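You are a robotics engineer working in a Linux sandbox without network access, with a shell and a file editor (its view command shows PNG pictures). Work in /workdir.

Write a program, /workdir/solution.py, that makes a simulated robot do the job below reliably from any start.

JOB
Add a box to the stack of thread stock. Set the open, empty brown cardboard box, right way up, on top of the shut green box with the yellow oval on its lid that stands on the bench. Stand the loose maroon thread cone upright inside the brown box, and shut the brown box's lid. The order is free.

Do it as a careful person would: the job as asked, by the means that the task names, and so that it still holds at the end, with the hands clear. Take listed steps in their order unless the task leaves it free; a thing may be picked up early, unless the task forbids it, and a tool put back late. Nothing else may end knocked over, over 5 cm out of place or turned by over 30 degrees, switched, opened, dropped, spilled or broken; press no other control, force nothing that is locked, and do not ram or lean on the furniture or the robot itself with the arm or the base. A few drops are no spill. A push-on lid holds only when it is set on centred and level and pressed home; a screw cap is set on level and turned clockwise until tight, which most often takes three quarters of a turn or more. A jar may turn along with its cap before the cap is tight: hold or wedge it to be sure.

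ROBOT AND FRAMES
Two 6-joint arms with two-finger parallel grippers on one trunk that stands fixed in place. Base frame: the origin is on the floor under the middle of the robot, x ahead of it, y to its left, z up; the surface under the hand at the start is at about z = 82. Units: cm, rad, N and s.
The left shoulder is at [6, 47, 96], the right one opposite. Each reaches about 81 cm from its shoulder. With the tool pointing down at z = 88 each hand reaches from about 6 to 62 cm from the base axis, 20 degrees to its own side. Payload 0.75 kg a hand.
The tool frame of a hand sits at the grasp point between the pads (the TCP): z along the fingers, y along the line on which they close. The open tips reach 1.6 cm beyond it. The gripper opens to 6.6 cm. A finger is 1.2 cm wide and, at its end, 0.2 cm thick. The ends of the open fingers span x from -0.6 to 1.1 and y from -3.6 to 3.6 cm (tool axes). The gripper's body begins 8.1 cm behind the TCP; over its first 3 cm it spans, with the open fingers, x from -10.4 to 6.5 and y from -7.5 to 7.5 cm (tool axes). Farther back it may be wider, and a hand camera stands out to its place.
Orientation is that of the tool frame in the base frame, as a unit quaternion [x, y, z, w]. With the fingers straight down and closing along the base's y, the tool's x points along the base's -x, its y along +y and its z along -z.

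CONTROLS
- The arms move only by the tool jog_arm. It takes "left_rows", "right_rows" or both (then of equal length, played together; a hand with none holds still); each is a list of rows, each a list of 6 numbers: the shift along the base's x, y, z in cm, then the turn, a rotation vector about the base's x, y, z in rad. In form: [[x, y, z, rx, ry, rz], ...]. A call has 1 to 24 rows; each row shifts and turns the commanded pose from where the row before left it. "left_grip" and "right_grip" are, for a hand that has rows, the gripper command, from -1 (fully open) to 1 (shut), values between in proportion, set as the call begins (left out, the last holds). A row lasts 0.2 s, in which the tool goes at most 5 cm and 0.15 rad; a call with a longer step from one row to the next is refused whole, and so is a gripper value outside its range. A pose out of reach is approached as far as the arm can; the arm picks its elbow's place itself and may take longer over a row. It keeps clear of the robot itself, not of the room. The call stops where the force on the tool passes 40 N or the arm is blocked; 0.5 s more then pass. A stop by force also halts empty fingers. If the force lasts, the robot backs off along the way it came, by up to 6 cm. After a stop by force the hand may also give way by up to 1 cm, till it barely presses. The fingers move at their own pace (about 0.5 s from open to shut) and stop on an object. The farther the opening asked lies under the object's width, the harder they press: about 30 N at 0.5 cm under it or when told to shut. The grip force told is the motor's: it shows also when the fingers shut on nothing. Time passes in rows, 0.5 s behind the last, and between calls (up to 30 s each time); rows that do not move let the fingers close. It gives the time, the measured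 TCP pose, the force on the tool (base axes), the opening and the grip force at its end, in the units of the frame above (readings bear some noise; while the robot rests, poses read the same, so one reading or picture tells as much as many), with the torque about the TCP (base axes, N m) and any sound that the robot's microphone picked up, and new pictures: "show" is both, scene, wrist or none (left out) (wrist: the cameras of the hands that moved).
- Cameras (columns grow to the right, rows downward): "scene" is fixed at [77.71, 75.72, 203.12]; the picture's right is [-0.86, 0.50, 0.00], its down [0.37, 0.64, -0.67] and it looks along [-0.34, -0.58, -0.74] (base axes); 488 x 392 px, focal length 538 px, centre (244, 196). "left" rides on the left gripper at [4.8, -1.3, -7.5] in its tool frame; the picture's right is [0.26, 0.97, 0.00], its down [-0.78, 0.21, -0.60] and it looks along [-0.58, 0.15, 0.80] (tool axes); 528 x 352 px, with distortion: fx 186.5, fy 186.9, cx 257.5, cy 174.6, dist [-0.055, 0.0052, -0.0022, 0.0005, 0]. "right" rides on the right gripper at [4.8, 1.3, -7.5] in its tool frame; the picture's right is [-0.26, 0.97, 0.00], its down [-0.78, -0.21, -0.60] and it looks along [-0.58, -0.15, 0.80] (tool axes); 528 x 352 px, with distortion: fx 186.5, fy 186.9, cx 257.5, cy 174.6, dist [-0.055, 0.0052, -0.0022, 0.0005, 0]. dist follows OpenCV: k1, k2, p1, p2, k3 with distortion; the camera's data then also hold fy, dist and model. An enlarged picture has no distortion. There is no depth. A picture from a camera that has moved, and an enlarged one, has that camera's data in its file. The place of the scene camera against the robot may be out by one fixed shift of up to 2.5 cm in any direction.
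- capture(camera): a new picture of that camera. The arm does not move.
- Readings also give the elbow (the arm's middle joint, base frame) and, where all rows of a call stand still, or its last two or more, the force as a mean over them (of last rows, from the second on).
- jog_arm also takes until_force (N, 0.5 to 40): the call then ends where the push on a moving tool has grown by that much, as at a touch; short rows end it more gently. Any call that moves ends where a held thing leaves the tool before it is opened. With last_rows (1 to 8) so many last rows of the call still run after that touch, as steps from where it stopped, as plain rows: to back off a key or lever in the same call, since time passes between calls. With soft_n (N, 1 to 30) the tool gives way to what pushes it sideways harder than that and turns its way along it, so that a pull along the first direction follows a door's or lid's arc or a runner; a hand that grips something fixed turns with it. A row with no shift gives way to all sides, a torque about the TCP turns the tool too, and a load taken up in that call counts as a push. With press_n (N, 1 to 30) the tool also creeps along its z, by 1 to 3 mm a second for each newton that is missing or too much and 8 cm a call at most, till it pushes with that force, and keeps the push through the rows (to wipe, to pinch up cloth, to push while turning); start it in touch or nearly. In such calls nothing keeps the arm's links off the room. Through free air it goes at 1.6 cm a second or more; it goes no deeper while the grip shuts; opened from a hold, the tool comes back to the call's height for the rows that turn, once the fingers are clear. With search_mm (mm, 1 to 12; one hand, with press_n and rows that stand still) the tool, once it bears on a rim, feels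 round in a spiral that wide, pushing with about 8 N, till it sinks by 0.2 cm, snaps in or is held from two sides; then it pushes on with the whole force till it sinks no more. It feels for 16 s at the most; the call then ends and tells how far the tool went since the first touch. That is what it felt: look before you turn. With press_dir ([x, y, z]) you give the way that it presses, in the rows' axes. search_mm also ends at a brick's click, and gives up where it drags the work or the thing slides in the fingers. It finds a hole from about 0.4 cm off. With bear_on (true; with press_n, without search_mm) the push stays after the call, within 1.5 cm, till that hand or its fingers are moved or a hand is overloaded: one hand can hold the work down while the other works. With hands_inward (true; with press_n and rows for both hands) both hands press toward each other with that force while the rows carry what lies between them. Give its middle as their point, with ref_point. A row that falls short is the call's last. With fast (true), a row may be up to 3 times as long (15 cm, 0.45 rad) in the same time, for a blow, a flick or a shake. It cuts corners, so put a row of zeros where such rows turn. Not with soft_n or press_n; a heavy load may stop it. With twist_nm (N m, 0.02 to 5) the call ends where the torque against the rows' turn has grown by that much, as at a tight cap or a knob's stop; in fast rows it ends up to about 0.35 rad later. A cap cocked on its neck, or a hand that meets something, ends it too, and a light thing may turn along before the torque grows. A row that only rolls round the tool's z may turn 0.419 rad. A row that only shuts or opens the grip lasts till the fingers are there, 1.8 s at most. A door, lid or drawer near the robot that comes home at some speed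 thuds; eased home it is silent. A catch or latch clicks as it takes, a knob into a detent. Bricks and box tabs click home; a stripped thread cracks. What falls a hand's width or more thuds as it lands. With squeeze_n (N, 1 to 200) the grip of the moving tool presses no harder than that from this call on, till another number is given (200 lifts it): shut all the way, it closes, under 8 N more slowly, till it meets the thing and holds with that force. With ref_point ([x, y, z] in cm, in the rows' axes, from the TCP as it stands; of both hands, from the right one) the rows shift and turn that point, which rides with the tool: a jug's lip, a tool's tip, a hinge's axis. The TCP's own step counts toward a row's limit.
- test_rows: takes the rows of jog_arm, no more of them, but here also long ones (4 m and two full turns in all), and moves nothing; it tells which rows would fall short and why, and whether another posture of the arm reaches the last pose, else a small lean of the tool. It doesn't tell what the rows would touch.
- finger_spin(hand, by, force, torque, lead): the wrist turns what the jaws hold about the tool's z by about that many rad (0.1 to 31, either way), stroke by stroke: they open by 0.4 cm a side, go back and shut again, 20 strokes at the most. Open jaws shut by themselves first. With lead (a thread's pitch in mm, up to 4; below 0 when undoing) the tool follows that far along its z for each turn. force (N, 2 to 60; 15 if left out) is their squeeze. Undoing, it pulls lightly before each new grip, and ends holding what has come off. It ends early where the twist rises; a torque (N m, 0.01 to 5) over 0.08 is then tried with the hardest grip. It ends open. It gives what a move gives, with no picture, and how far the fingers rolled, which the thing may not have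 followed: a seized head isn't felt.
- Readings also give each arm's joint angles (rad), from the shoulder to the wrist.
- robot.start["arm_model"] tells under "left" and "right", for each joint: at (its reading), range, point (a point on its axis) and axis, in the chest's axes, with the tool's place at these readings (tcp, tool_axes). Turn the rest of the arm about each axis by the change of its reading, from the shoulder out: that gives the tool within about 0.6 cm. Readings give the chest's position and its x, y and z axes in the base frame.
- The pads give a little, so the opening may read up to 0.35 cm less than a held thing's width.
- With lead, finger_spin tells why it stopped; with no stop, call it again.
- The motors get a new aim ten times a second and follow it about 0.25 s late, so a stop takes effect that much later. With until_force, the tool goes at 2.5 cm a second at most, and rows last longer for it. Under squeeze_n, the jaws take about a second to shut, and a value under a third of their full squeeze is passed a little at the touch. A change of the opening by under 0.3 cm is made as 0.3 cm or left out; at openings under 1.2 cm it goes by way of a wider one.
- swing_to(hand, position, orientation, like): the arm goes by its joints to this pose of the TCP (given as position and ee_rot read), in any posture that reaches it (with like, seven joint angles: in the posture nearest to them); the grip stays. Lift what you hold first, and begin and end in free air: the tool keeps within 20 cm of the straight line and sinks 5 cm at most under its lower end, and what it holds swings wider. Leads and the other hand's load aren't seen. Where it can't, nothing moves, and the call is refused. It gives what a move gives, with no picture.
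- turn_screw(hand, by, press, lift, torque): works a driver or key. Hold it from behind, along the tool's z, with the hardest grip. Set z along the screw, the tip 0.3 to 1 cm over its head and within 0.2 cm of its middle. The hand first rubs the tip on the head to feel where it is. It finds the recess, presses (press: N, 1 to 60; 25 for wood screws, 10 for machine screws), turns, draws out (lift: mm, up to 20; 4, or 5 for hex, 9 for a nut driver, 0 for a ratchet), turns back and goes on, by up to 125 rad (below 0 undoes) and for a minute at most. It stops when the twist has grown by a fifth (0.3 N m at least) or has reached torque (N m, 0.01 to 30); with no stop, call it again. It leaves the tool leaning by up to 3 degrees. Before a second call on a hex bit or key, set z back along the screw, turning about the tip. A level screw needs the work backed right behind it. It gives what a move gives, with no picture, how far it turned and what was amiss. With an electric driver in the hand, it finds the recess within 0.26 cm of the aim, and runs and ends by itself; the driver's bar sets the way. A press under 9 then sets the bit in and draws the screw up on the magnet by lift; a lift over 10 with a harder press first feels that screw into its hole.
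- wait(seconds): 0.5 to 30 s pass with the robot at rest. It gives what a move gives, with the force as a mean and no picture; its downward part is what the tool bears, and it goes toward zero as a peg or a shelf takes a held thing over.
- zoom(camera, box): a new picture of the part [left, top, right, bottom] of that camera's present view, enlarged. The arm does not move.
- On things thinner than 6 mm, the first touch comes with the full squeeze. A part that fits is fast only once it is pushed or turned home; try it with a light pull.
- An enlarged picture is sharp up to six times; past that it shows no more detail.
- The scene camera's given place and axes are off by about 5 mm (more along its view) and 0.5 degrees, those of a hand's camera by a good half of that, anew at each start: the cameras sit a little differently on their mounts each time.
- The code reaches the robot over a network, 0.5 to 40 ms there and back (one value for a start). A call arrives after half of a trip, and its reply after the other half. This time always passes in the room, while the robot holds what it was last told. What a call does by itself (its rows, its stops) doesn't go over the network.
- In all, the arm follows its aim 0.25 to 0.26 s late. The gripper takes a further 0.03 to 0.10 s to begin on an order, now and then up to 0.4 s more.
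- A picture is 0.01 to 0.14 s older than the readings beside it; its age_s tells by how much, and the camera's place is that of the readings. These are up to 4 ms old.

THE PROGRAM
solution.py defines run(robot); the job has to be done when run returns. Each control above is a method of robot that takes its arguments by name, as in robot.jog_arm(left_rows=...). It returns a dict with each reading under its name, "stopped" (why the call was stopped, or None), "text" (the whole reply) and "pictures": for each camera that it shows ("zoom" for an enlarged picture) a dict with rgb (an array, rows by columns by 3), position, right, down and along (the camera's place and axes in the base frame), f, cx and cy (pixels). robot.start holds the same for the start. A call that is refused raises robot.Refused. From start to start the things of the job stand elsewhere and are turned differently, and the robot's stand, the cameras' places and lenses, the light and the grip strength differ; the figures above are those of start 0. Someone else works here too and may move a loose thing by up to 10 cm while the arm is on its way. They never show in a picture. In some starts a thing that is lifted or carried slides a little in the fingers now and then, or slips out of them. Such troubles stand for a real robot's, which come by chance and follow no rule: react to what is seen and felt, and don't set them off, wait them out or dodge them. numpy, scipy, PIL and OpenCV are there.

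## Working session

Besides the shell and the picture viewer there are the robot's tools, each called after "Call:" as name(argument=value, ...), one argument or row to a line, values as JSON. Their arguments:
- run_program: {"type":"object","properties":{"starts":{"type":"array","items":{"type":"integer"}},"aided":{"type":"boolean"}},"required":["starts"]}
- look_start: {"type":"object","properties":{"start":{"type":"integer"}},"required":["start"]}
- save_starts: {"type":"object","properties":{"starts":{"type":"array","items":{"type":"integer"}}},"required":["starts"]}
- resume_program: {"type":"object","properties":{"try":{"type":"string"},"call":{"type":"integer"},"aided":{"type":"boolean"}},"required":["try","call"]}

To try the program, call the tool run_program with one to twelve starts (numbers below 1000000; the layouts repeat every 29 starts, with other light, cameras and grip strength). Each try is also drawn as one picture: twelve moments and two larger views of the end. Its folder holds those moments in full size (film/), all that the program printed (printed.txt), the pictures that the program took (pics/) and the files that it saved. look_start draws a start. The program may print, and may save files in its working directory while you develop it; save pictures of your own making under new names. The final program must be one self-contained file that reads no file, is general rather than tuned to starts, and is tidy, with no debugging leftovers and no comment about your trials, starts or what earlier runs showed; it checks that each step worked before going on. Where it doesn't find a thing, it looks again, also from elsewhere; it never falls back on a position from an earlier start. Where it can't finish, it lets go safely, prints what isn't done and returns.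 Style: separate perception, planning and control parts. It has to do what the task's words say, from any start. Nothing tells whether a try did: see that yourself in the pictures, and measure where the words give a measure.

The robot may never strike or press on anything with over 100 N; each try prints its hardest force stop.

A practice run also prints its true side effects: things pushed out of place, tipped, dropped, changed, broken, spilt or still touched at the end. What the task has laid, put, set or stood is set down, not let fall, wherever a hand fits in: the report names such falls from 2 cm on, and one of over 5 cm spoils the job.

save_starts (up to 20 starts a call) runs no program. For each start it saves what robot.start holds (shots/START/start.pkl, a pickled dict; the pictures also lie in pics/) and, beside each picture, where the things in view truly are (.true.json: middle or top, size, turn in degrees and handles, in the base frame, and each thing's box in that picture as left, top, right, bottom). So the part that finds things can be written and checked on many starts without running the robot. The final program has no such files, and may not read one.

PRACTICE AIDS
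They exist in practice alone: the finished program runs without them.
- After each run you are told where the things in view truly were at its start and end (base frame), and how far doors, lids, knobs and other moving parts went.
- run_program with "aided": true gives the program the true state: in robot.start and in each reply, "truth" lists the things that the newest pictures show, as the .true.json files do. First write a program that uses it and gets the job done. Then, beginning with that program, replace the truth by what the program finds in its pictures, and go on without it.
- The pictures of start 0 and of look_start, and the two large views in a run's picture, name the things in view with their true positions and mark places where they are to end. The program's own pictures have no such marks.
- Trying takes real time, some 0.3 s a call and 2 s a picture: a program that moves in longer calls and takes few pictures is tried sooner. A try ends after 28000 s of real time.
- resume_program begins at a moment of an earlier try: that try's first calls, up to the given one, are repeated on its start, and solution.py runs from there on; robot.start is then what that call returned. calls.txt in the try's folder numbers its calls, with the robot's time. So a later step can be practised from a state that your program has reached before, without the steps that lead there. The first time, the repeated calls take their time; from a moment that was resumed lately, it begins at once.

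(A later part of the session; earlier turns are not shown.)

Call:
run_program(
  starts=[7,23,12,6,9,15],
  aided=true,
)

```text
start 7: the program ran to its end; ended at 170 s after 127 calls; force stops 0; side effects: rack box cone tipped; thread cone was let fall 4 cm into its place; picture: runs/018_start7/film.png
truly, at the start (base frame, cm): old empty box middle [60.0, -23.8, 86.8], turned -127.0 degrees; top of the Tajuleem box of red thread top [50.0, 0.0, 93.8], turned -90.0 degrees; thread cone middle [39.9, 10.8, 86.4], turned 44.0 degrees; heap box top [60.0, -23.8, 82.3], turned -127.0 degrees; lid middle [64.9, -17.3, 98.0], turned to 110.0 degrees (shut 0.0, open 130.0); thread cone middle [40.0, 2.7, 87.7], turned -90.0 degrees; lid middle [50.0, -0.6, 93.6], turned to -0.0 degrees (shut 0.0, open 130.0); thread cone middle [40.0, -2.4, 87.7], turned -53.0 degrees; Tajuleem box of red thread middle [50.0, 0.0, 87.7], turned -90.0 degrees
truly, at the end (base frame, cm): old empty box middle [43.7, 0.0, 98.6], turned -89.0 degrees; thread cone middle [43.1, 31.6, 83.9], turned 61.0 degrees; lid middle [43.5, 8.2, 109.8], turned to 110.1 degrees (shut 0.0, open 130.0)
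truly, parts that move: lid turns from 0 (shut) to 130 (open) degrees: 110 at the start, 110 to 110 on the way, 110 at the end; lid turns from 0 (shut) to 130 (open) degrees: -0 at the start, -0 to -0 on the way, -0 at the end; lid turns from 0 (shut) to 130 (open) degrees: 110 at the start, 110 to 110.1 on the way, 110.1 at the end; sample drawer slides from 0 (shut) to 320 (open) mm: 0 at the start, 0 to 0 on the way, 0 at the end; lid turns from 0 (shut) to 130 (open) degrees: 110 at the start, 110 to 110 on the way, 110 at the end; lid turns from 0 (shut) to 130 (open) degrees: 110 at the start, 110 to 110 on the way, 110 at the end; lid turns from 0 (shut) to 130 (open) degrees: 110 at the start, 110 to 110 on the way, 110 at the end; lid turns from 0 (shut) to 130 (open) degrees: 110 at the start, 110 to 110 on the way, 110 at the end
Setback: the box is not in front of the cone
Setback: the inside of the box is out of reach
Setback: the inside of the box is out of reach
Setback: the inside of the box is out of reach
Setback: the inside of the box is out of reach
Setback while letting go: the left arm stopped: stopped in row 2 (left hand): the held thing left the tool; the commanded pose is now the measured one
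Not done: the brown box is not squarely on the green box; the cone does not stand in the brown box; the lid is not shut.

start 23: the program ran to its end; ended at 138 s after 93 calls; force stops 0; side effects: rack box cone tipped; thread cone was let fall 3 cm into its place; picture: runs/018_start23/film.png
truly, at the start (base frame, cm): old empty box middle [55.9, -29.6, 86.8], turned 127.0 degrees; top of the Tajuleem box of red thread top [50.0, 0.0, 93.8], turned -90.0 degrees; thread cone middle [56.4, 20.2, 86.4], turned 10.0 degrees; heap box top [55.9, -29.6, 82.3], turned 127.0 degrees; lid middle [60.8, -36.2, 98.0], turned to 110.0 degrees (shut 0.0, open 130.0); index card middle [60.5, 48.5, 82.1], turned -90.0 degrees; lid middle [50.0, -0.6, 93.6], turned to -0.0 degrees (shut 0.0, open 130.0); nail brush middle [62.0, 64.0, 83.7], turned -90.0 degrees; thread cone middle [40.0, 2.6, 87.7], turned -90.0 degrees; fresh shade label middle [69.5, 48.5, 82.2], turned -90.0 degrees; label backing card middle [69.5, 48.5, 82.1], turned 180.0 degrees; shop scale tare button middle [74.7, 56.0, 88.4], slid to -0.0 (shut 0.0, open 0.2); Tajuleem box of red thread middle [50.0, 0.0, 87.7], turned -90.0 degrees; supplies drawer middle [49.7, 50.0, 70.2], slid to 0.0 (shut 0.0, open 32.0)
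truly, at the end (base frame, cm): old empty box middle [55.9, -29.6, 86.8], turned 127.0 degrees; top of the Tajuleem box of red thread top [50.0, 0.0, 93.8], turned -90.0 degrees; thread cone middle [45.0, 32.0, 83.9], turned 40.0 degrees; lid middle [60.8, -36.2, 98.0], turned to 110.0 degrees (shut 0.0, open 130.0); index card middle [60.5, 48.5, 82.1], turned -90.0 degrees; rubber stamp middle [61.0, 33.0, 85.9], turned -90.0 degrees
truly, parts that move: lid turns from 0 (shut) to 130 (open) degrees: 110 at the start, 110 to 110 on the way, 110 at the end; lid turns from 0 (shut) to 130 (open) degrees: -0 at the start, -0 to -0 on the way, -0 at the end; shop scale tare button slides from 0 (shut) to 2 (open) mm: -0 at the start, -0 to -0 on the way, -0 at the end; supplies drawer slides from 0 (shut) to 320 (open) mm: 0 at the start, 0 to 0 on the way, 0 at the end; lid turns from 0 (shut) to 130 (open) degrees: 110 at the start, 110 to 110 on the way, 110 at the end
Setback: the cone is no longer where it was
Setback: the left arm stopped: stopped in row 3 (left hand): the held thing left the tool; the commanded pose is now the measured one
Setback: the cone is no longer where it was
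Setback: the cone is no longer where it was
Setback: the cone is no longer where it was
Not done: the brown box is not squarely on the green box; the cone does not stand in the brown box; the lid is not shut.

start 12: the program ran to its end; ended at 718 s after 538 calls; force stops 0; side effects: none; picture: runs/018_start12/film.png
truly, at the start (base frame, cm): old empty box middle [42.9, -17.7, 86.8], turned -143.0 degrees; top of the Tajuleem box of red thread top [40.0, 5.0, 93.8], turned -90.0 degrees; thread cone middle [48.2, 26.3, 86.4], turned 142.0 degrees; heap box top [42.9, -17.7, 82.3], turned -143.0 degrees; lid middle [49.4, -12.8, 98.0], turned to 110.0 degrees (shut 0.0, open 130.0); rubber stamp middle [51.0, 38.0, 85.9], turned -90.0 degrees; index card middle [50.5, 53.5, 82.1], turned -90.0 degrees; lid middle [40.0, 4.4, 93.6], turned to -0.0 degrees (shut 0.0, open 130.0); fresh shade label middle [59.5, 53.5, 82.2], turned -90.0 degrees; label backing card middle [59.5, 53.5, 82.1], turned -180.0 degrees; shop scale tare button middle [64.6, 61.0, 88.4], slid to -0.0 (shut 0.0, open 0.2); thread cone middle [59.0, 27.0, 87.4], turned 20.0 degrees; nail brush middle [52.0, 69.0, 83.7], turned -90.0 degrees; ink pad middle [66.0, 41.0, 82.8], turned -90.0 degrees; Tajuleem box of red thread middle [40.0, 5.0, 87.7], turned -90.0 degrees; thread cone middle [67.0, 28.0, 87.4], turned 70.0 degrees
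truly, at the end (base frame, cm): old empty box middle [39.4, 6.1, 98.6], turned -91.0 degrees; lid middle [39.4, 5.6, 103.6], turned to -0.0 degrees (shut 0.0, open 130.0); rubber stamp middle [51.0, 38.0, 85.9], turned -90.0 degrees; index card middle [50.5, 53.5, 82.1], turned -90.0 degrees; nail brush middle [52.0, 69.0, 83.7], turned -90.0 degrees; fresh shade label middle [59.5, 53.5, 82.2], turned -90.0 degrees; label backing card middle [59.5, 53.5, 82.1], turned -180.0 degrees; thread cone middle [59.0, 27.0, 87.4], turned 20.0 degrees; shop scale tare button middle [64.6, 61.0, 88.4], slid to -0.0 (shut 0.0, open 0.2)
truly, parts that move: lid turns from 0 (shut) to 130 (open) degrees: 110 at the start, 110 to 110 on the way, 110 at the end; lid turns from 0 (shut) to 130 (open) degrees: -0 at the start, -0 to -0 on the way, -0 at the end; shop scale tare button slides from 0 (shut) to 2 (open) mm: -0 at the start, -0 to -0 on the way, -0 at the end; lid turns from 0 (shut) to 130 (open) degrees: 110 at the start, -0 to 110.2 on the way, -0 at the end; sample drawer slides from 0 (shut) to 320 (open) mm: 0 at the start, 0 to 0 on the way, 0 at the end; supplies drawer slides from 0 (shut) to 320 (open) mm: 0 at the start, 0 to 0 on the way, 0 at the end; lid turns from 0 (shut) to 130 (open) degrees: 110 at the start, 110 to 110 on the way, 110 at the end; lid turns from 0 (shut) to 130 (open) degrees: 110 at the start, 110 to 110 on the way, 110 at the end
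Done.

start 6: the program ran to its end; ended at 300 s after 212 calls; force stops 0; side effects: rack box cone tipped; rack box cone was dropped, not set down; thread cone was let fall 7 cm into its place; picture: runs/018_start6/film.png
truly, at the start (base frame, cm): old empty box middle [61.6, -18.1, 86.8], turned 155.0 degrees; top of the Tajuleem box of red thread top [45.0, 5.0, 93.8], turned -90.0 degrees; thread cone middle [55.7, 15.6, 86.4], turned -116.0 degrees; lid middle [69.0, -21.6, 98.0], turned to 110.0 degrees (shut 0.0, open 130.0); lid middle [45.0, 4.4, 93.6], turned to -0.0 degrees (shut 0.0, open 130.0); Tajuleem box of red thread middle [45.0, 5.0, 87.7], turned -90.0 degrees
truly, at the end (base frame, cm): old empty box middle [42.6, 4.6, 98.6], turned -89.0 degrees; lid middle [42.5, 12.8, 109.8], turned to 110.1 degrees (shut 0.0, open 130.0); rubber stamp middle [56.0, 38.0, 85.9], turned -90.0 degrees; index card middle [55.5, 53.5, 82.1], turned -90.0 degrees; stationery drawer middle [44.6, -43.0, 70.2], slid to 0.0 (shut 0.0, open 32.0)
truly, parts that move: lid turns from 0 (shut) to 130 (open) degrees: 110 at the start, 110 to 110 on the way, 110 at the end; lid turns from 0 (shut) to 130 (open) degrees: -0 at the start, -0 to -0 on the way, -0 at the end; lid turns from 0 (shut) to 130 (open) degrees: 110 at the start, 110 to 110.1 on the way, 110.1 at the end; stationery drawer slides from 0 (shut) to 320 (open) mm: 0 at the start, 0 to 0 on the way, 0 at the end; sample drawer slides from 0 (shut) to 320 (open) mm: 0 at the start, 0 to 0 on the way, 0 at the end; lid turns from 0 (shut) to 130 (open) degrees: -0 at the start, -0 to -0 on the way, -0 at the end; lid turns from 0 (shut) to 130 (open) degrees: 110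 at the start, 110 to 110 on the way, 110 at the end; lid turns from 0 (shut) to 130 (open) degrees: -0 at the start, -0 to -0 on the way, -0 at the end
Setback: the left arm stopped: stopped in row 2 (left hand): the held thing left the tool; the commanded pose is now the measured one
Setback: the cone is not to be seen
Setback: the cone is not to be seen
Setback: the cone is not to be seen
Setback: the cone is not to be seen
Not done: the cone does not stand in the brown box; the lid is not shut.

start 9: the program ran to its end; ended at 1507 s after 1119 calls; force stops 0; side effects: none; picture: runs/018_start9/film.png
truly, at the start (base frame, cm): old empty box middle [46.8, -18.6, 86.8], turned 151.0 degrees; top of the Tajuleem box of red thread top [45.0, 5.0, 93.8], turned -90.0 degrees; thread cone middle [35.2, 23.4, 86.4], turned -122.0 degrees; heap box top [46.8, -18.6, 82.3], turned 151.0 degrees; lid middle [53.9, -22.6, 98.0], turned to 110.0 degrees (shut 0.0, open 130.0); lid middle [45.0, 4.4, 93.6], turned to -0.0 degrees (shut 0.0, open 130.0); Tajuleem box of red thread middle [45.0, 5.0, 87.7], turned -90.0 degrees; rubber stamp middle [56.0, 38.0, 85.9], turned -90.0 degrees; index card middle [55.5, 53.5, 82.1], turned -90.0 degrees
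truly, at the end (base frame, cm): old empty box middle [42.7, 6.1, 98.6], turned -89.0 degrees; top of the Tajuleem box of red thread top [45.5, 4.9, 93.8], turned -89.0 degrees; thread cone middle [41.2, 4.1, 98.5], turned -147.0 degrees; heap box top [42.7, 6.1, 94.1], turned -89.0 degrees; lid middle [42.7, 5.6, 103.6], turned to -0.0 degrees (shut 0.0, open 130.0); index card middle [55.5, 53.5, 82.1], turned -90.0 degrees
truly, parts that move: lid turns from 0 (shut) to 130 (open) degrees: 110 at the start, 110 to 110 on the way, 110 at the end; lid turns from 0 (shut) to 130 (open) degrees: -0 at the start, -0 to -0 on the way, -0 at the end; lid turns from 0 (shut) to 130 (open) degrees: 110 at the start, -0 to 110.4 on the way, -0 at the end; stationery drawer slides from 0 (shut) to 320 (open) mm: 0 at the start, 0 to 0 on the way, 0 at the end; sample drawer slides from 0 (shut) to 320 (open) mm: 0 at the start, 0 to 0 on the way, 0 at the end; supplies drawer slides from 0 (shut) to 320 (open) mm: 0 at the start, 0 to 0 on the way, 0 at the end; lid turns from 0 (shut) to 130 (open) degrees: 110 at the start, 110 to 110 on the way, 110 at the end; lid turns from 0 (shut) to 130 (open) degrees: 110 at the start, 110 to 110 on the way, 110 at the end
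Not done: the lid is not shut.

start 15: the program ran to its end; ended at 1467 s after 1051 calls; force stops 0; side effects: none; picture: runs/018_start15/film.png
truly, at the start (base frame, cm): old empty box middle [54.9, -22.8, 86.8], turned -116.0 degrees; top of the Tajuleem box of red thread top [50.0, 5.0, 93.8], turned -90.0 degrees; thread cone middle [43.1, 16.1, 86.4], turned -73.0 degrees; heap box top [54.9, -22.8, 82.3], turned -116.0 degrees; lid middle [58.4, -15.5, 98.0], turned to 110.0 degrees (shut 0.0, open 130.0); thread cone middle [40.0, 2.5, 87.7], turned -53.0 degrees; lid middle [50.0, 4.4, 93.6], turned to -0.0 degrees (shut 0.0, open 130.0); rubber stamp middle [61.0, 38.0, 85.9], turned -90.0 degrees
truly, at the end (base frame, cm): old empty box middle [46.5, 11.9, 98.6], turned -98.0 degrees; top of the Tajuleem box of red thread top [50.2, 5.3, 93.8], turned -91.0 degrees; thread cone middle [44.5, 10.2, 98.5], turned -70.0 degrees; heap box top [46.5, 11.9, 94.1], turned -98.0 degrees; lid middle [46.4, 11.4, 103.6], turned to -0.0 degrees (shut 0.0, open 130.0); rubber stamp middle [61.0, 38.0, 85.9], turned -90.0 degrees; index card middle [60.5, 53.5, 82.1], turned -90.0 degrees
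truly, parts that move: lid turns from 0 (shut) to 130 (open) degrees: 110 at the start, 110 to 110 on the way, 110 at the end; lid turns from 0 (shut) to 130 (open) degrees: -0 at the start, -0 to -0 on the way, -0 at the end; lid turns from 0 (shut) to 130 (open) degrees: 110 at the start, -0 to 110.2 on the way, -0 at the end; sample drawer slides from 0 (shut) to 320 (open) mm: 0 at the start, 0 to 0 on the way, 0 at the end; lid turns from 0 (shut) to 130 (open) degrees: 110 at the start, 110 to 110 on the way, 110 at the end; lid turns from 0 (shut) to 130 (open) degrees: 110 at the start, 110 to 110 on the way, 110 at the end; lid turns from 0 (shut) to 130 (open) degrees: 110 at the start, 110 to 110 on the way, 110 at the end; lid turns from 0 (shut) to 130 (open) degrees: 110 at the start, 110 to 110 on the way, 110 at the end
Not done: the brown box is not squarely on the green box; the lid is not shut.
```

```bash
cd /workdir; cut -c1-190 runs/018_start7/trace.txt
```

```text
  0 survey B/G[ 23.8  10.  -11.8] y-37 t0 C/B[-15.5 -36.9  -0.4] t0 L110 maxtilt 0
  3   fit01 G scene 0.60/249 s0 t0.2 d[ 4. -4.  0.] err[2. 1. 0.] y0 t*0 sweep
  4   fit02 G scene 0.71/249 s0 t0.2 d[-0. -0.  0.] err[2. 1. 0.] y0 t*0 sweep
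  5   fit03 B scene 0.42/196 s0 t0.0 d[ 5.2  4.1 -0. ] err[2.2 0.9 0. ] y0 t*0 sweep
  6   fit04 B scene 0.30/171 s0 t0.1 d[ -8.1 -20.6   0. ] err[-11.2  32.2   0.1] y49 t*0 sweep
  7   fit05 B scene 0.51/196 s0 t0.1 d[-0.   0.1 -0. ] err[2.2 0.9 0. ] y0 t*0 sweep
  7 take_cone B/G[ 23.8  10.  -11.8] y-37 t0 C/B[-15.5 -36.9  -0.4] t0 L110 maxtilt 0
  8   grip left -1.00 -> 6.6
 10   fit06 G wrist 0.71/107 s0 t0.6 d[-0.5 -1.1  0.2] err[ 1.4 -0.1  0.2] y0 t*0 
 10       -> left err [ 1.3  0.2 -0.1] y1 skew [0.4 0.5 0.3]
 11   fit07 C wrist 0.63/54 s0 t0.4 d[-10.6 -12.3  -0.1] err[ 1.4 -0.1 -0.1] y0 t*0 
 11   loading (6.5, 25, 5.9)
 13   fit08 C wrist 0.60/74 s0 t1.2 d[-1.2  0.4  0.1] err[0.1 0.4 0. ] y0 t*0 
 16   fit09 C wrist 0.61/74 s0 t1.2 d[-0.  -0.8 -0.2] err[ 0.  -0.5 -0.2] y0 t*0 
 21   fit10 C wrist 0.60/74 s0 t1.1 d[-0.2 -0.2  0. ] err[-0.2 -0.6 -0. ] y0 t*0 
 24   grip left 1.00 -> 3.69 | B/G[ 23.8  10.  -11.8] y-37 t0 C/B[-15.5 -36.9  -0.4] t0 L110 => B/G[ 23.8  10.  -11.8] y-37 t0 C/B[-15.4 -36.9  -0.4] t1 L110
 26   creep drift 1.7 [0.1 0.1 1.7]
 27   fit11 C wrist 0.58/59 s0 t1.9 d[-0.1  0.   0.1] err[-0.2 -0.6  0.1] y0 t*1 
 27   check_cone grip point [0.1 0.2 5.9] lean 26
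 31   fit12 G scene 0.70/178 s0 t0.2 d[-0. -0.  0.] err[1.4 0.3 0. ] y0 t*0 
 32   fit13 B scene 0.54/171 s0 t0.1 d[ 0. -0. -0.] err[1.7 0.2 0. ] y0 t*0 
 32   refresh lid 110 off [24. 10.  0.] yaw -37
 32 take_box B/G[ 23.8  10.  -11.8] y-37 t0 C/B[-35.1 -41.    3.2] t2 L110 maxtilt 0
 33   grip right -1.00 -> 6.6 | B/G[ 23.8  10.  -11.8] y-37 t0 C/B[-35.1 -41.    3.2] t2 L110 => B/G[ 23.8  10.  -11.8] y-37 t0 C/B[-35.  -41.1   3.1] t2 L110
 35   fit14 B wrist 0.65/181 s2 t2.4 d[-1.9 -0.2 -0.1] err[-0.1 -0.1 -0.1] y-1 t*0 
 35       -> right err [ 0.1 -0.5  0.1] y0 skew [-2.1 -1.   1.1]
 38   fit15 B wrist 0.62/104 s1 t0.3 d[ 0.1 -0.4  0.1] err[ 0.2 -0.8  0.2] y0 t*0 
 38       -> right err [ 0.3 -0.8  0.2] y0 skew [-2.1 -1.2  1.1]
 39   grip right -0.27 -> 4.19
 47   grip right 1.00 -> 0.19 | B/G[ 23.8  10.  -11.8] y-37 t0 C/B[-35.  -41.1   2.9] t2 L110 => B/G[ 23.9  10.2 -11.8] y-37 t0 C/B[-34.9 -41.4   2.9] t2 L110
 47 put_box B/G[ 23.9  10.2 -11.8] y-37 t0 C/B[-34.9 -41.4   2.9] t2 L110 maxtilt 0
 50   fit16 B wrist 0.39/20 s0 t1.2 d[ 0.2 -0.   0. ] err[ 0.2 -0.8  0.2] y-0 t*1 held
 52   fit17 B wrist 0.39/23 s1 t2.8 d[-0.8 -0.5 -0.1] err[-0.7 -0.9  0.1] y-4 t*2 held
 55   fit18 B wrist 0.36/46 s1 t2.8 d[ 0.   1.3 -0.4] err[ 0.  -0.1  0. ] y-2 t*3 held
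 56   fit19 B scene 0.57/132 s2 t2.7 d[ 1.1  0.4 -0.3] err[ 1.3  0.4 -0. ] y-1 t*2 
 56   fit20 G scene 0.60/93 s0 t0.0 d[-0. -0.  0.] err[1.4 0.3 0. ] y0 t*0 
 64   set_down True at -0.1 stretch 50.7 lean 35
 66   fit21 B scene 0.55/135 s0 t0.9 d[0. 0. 0.] err[ 1.4  0.2 -0.1] y0 t*1 
 66   fit22 G scene 0.60/99 s0 t0.1 d[ 0. -0.  0.] err[1.4 0.3 0. ] y1 t*0 
 67   grip right -0.27 -> 4.19 | B/G[ 0.  -6.4  0.2] y1 t1 C/B[-28.8   5.1  -9.3] t2 L110 => B/G[ 0.  -6.3 -0. ] y1 t0 C/B[-28.8   5.   -9.1] t2 L110
 75   fit23 G scene 0.60/97 s0 t0.1 d[-0.   0.1 -0. ] err[ 1.4  0.4 -0. ] y1 t*0 
 76   fit24 B scene 0.58/166 s0 t0.1 d[ 0.1 -0.2  0. ] err[1.4 0.3 0.1] y0 t*0 
 76   refresh lid 110 off [ 0.  -6.4 11.8] yaw 1
 76 put_cone B/G[ 0.  -6.3 -0. ] y1 t0 C/B[-28.8   5.   -9.1] t2 L110 maxtilt 3
 77   fit25 C wrist 0.60/60 s0 t2.0 d[-0.1  0.1 -0.1] err[-0.  -0.6  0.2] y0 t*2 
 77   check_cone grip point [0.1 0.3 6. ] lean 27
 77   plan spot [ 2.1 -1.8] turn 50 lean 28 room [ 1.2  0.3 -0.1  0.5  0.7  0.4  0.2]
 82   fit26 B wrist 0.29/118 s2 t3.5 d[-1.  -0.3 -1.3] err[ 0.6  0.1 -1.2] y2 t*0 REJECTED 
 82 SETBACK the box is not in front of the cone
 82 recover B/G[ 0.  -6.3 -0. ] y1 t0 C/B[  2.7 -15.3  11.4] t15 L110 maxtilt 0
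 83   grip right -0.27 -> 4.19
 89   fit27 G scene 0.61/99 s0 t0.0 d[0. 0. 0.] err[1.4 0.4 0. ] y1 t*0 
 90   fit28 B scene 0.59/166 s0 t0.1 d[ 0. -0.  0.] err[1.4 0.3 0.1] y0 t*0 
 90   refresh lid 110 off [ 0.  -6.4 11.8] yaw 1
 90 put_cone B/G[ 0.  -6.3 -0. ] y1 t0 C/B[-28.8   5.2  -8.1] t6 L110 maxtilt 0
 91   fit29 C wrist 0.60/62 s1 t3.0 d[-0.2  0.  -0.3] err[-0.1 -0.5  0.2] y0 t*6 
 91   check_cone grip point [0.5 0.2 6.3] lean 26
 91   plan spot [ 1.8 -3.3] turn 30 lean 26 room [2.1 1.2 0.6 0.7 1.3 1.  0.1]
 95   fit30 B wrist 0.45/129 s5 t1.9 d[-1.1 -0.7  0.3] err[ 0.2 -0.6  0.4] y3 t*0 
 95       -> left err [ 0.1 -1.6  0. ] y1 skew [-1.1  1.4 -1.9]
 95 SETBACK the inside of the box is out of reach
 95 recover B/G[ 0.  -6.3 -0. ] y1 t0 C/B[  2.2 -15.2  11.9] t14 L110 maxtilt 0
 96   grip right -0.27 -> 4.19 | B/G[ 0.  -6.3 -0. ] y1 t0 C/B[  2.2 -15.2  11.9] t14 L110 => B/G[ 0.  -6.3 -0. ] y1 t0 C/B[  2.3 -15.2  12. ] t14 L110
104   fit31 G scene 0.53/105 s0 t0.1 d[-0.  0. -0.] err[ 1.4  0.4 -0. ] y1 t*0 
105   fit32 B scene 0.58/166 s4 t0.1 d[ 1.3  1.8 -0. ] err[1.4 0.2 0. ] y1 t*0 
105   refresh lid 110 off [ 0.1 -6.3 11.8] yaw 1
105 put_cone B/G[ 0.  -6.3 -0. ] y1 t0 C/B[-29.2   4.7  -8.6] t4 L110 maxtilt 0
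106   fit33 C wrist 0.61/62 s0 t2.7 d[-0.1 -0.  -0.3] err[ 0.  -0.6  0.2] y0 t*4 
106   check_cone grip point [0.9 0.2 6.5] lean 23
106 SETBACK the inside of the box is out of reach
106 recover B/G[ 0.  -6.3 -0. ] y1 t0 C/B[-29.2   4.7  -8.6] t4 L110 maxtilt 0
107   grip right -0.27 -> 4.19 | B/G[ 0.  -6.3 -0. ] y1 t0 C/B[-29.2   4.7  -8.6] t4 L110 => B/G[ 0.  -6.3 -0. ] y1 t0 C/B[-29.2   4.7  -8.7] t4 L110
108   fit34 G scene 0.59/94 s0 t0.1 d[ 0. -0.  0.] err[1.4 0.4 0. ] y1 t*0 
109   fit35 B scene 0.59/166 s0 t0.1 d[-0.   0.1  0. ] err[1.4 0.3 0.1] y0 t*0 
109   refresh lid 110 off [ 0.  -6.3 11.8] yaw 1
109 put_cone B/G[ 0.  -6.3 -0. ] y1 t0 C/B[-29.2   4.7  -8.7] t4 L110 maxtilt 0
110   fit36 C wrist 0.61/62 s0 t2.5 d[ 0. -0. -0.] err[-0.  -0.6  0.2] y0 t*4 
110   check_cone grip point [0.8 0.2 6.6] lean 23
110 SETBACK the inside of the box is out of reach
110 recover B/G[ 0.  -6.3 -0. ] y1 t0 C/B[-29.2   4.7  -8.7] t4 L110 maxtilt 0
111   grip right -0.27 -> 4.19 | B/G[ 0.  -6.3 -0. ] y1 t0 C/B[-29.2   4.7  -8.7] t4 L110 => B/G[ 0.  -6.3 -0. ] y1 t0 C/B[-29.2   4.6  -8.8] t3 L110
112   fit37 G scene 0.59/94 s0 t0.1 d[ 0. -0.  0.] err[1.4 0.4 0. ] y1 t*0 
113   fit38 B scene 0.59/166 s0 t0.1 d[-0. -0.  0.] err[1.4 0.3 0.1] y0 t*0 
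113   refresh lid 110 off [ 0.  -6.4 11.8] yaw 1
113 put_cone B/G[ 0.  -6.3 -0. ] y1 t0 C/B[-29.2   4.6  -8.8] t3 L110 maxtilt 0
114   fit39 C wrist 0.61/63 s0 t2.8 d[-0.  0.  0.] err[ 0.  -0.7  0.2] y0 t*3 
114   check_cone grip point [0.9 0.2 6.5] lean 23
114 SETBACK the inside of the box is out of reach
114 let_go B/G[ 0.  -6.3 -0. ] y1 t0 C/B[-29.3   4.6  -8.8] t3 L110 maxtilt 0
114 stand_cone B/G[ 0.  -6.3 -0. ] y1 t0 C/B[-29.3   4.6  -8.8] t3 L110 maxtilt 0
117   fit40 C wrist 0.62/62 s0 t0.2 d[ 0.  -0.1  0.1] err[-0.  -0.6  0.2] y0 t*1 
117   check_cone grip point [0.9 0.2 6.4] lean 23
120   STOPPED stopped in row 2 (left hand): the held thing left the tool; the commanded pose is now the measured one
120 SETBACK the left arm stopped: stopped in row 2 (left hand): the held thing left the tool; the commanded pose is now the measured one
120 recover B/G[ 0.  -6.3 -0. ] y1 t0 C/B[-31.6  -0.  -14.7] t95 L110 maxtilt 0
121   grip left -1.00 -> 6.6
127   grip right -0.27 -> 4.19
127 END B/G[ 0.  -6.3 -0. ] y1 t0 C/B[-31.6  -0.  -14.7] t95 L110 maxtilt 0 cpu 30
```

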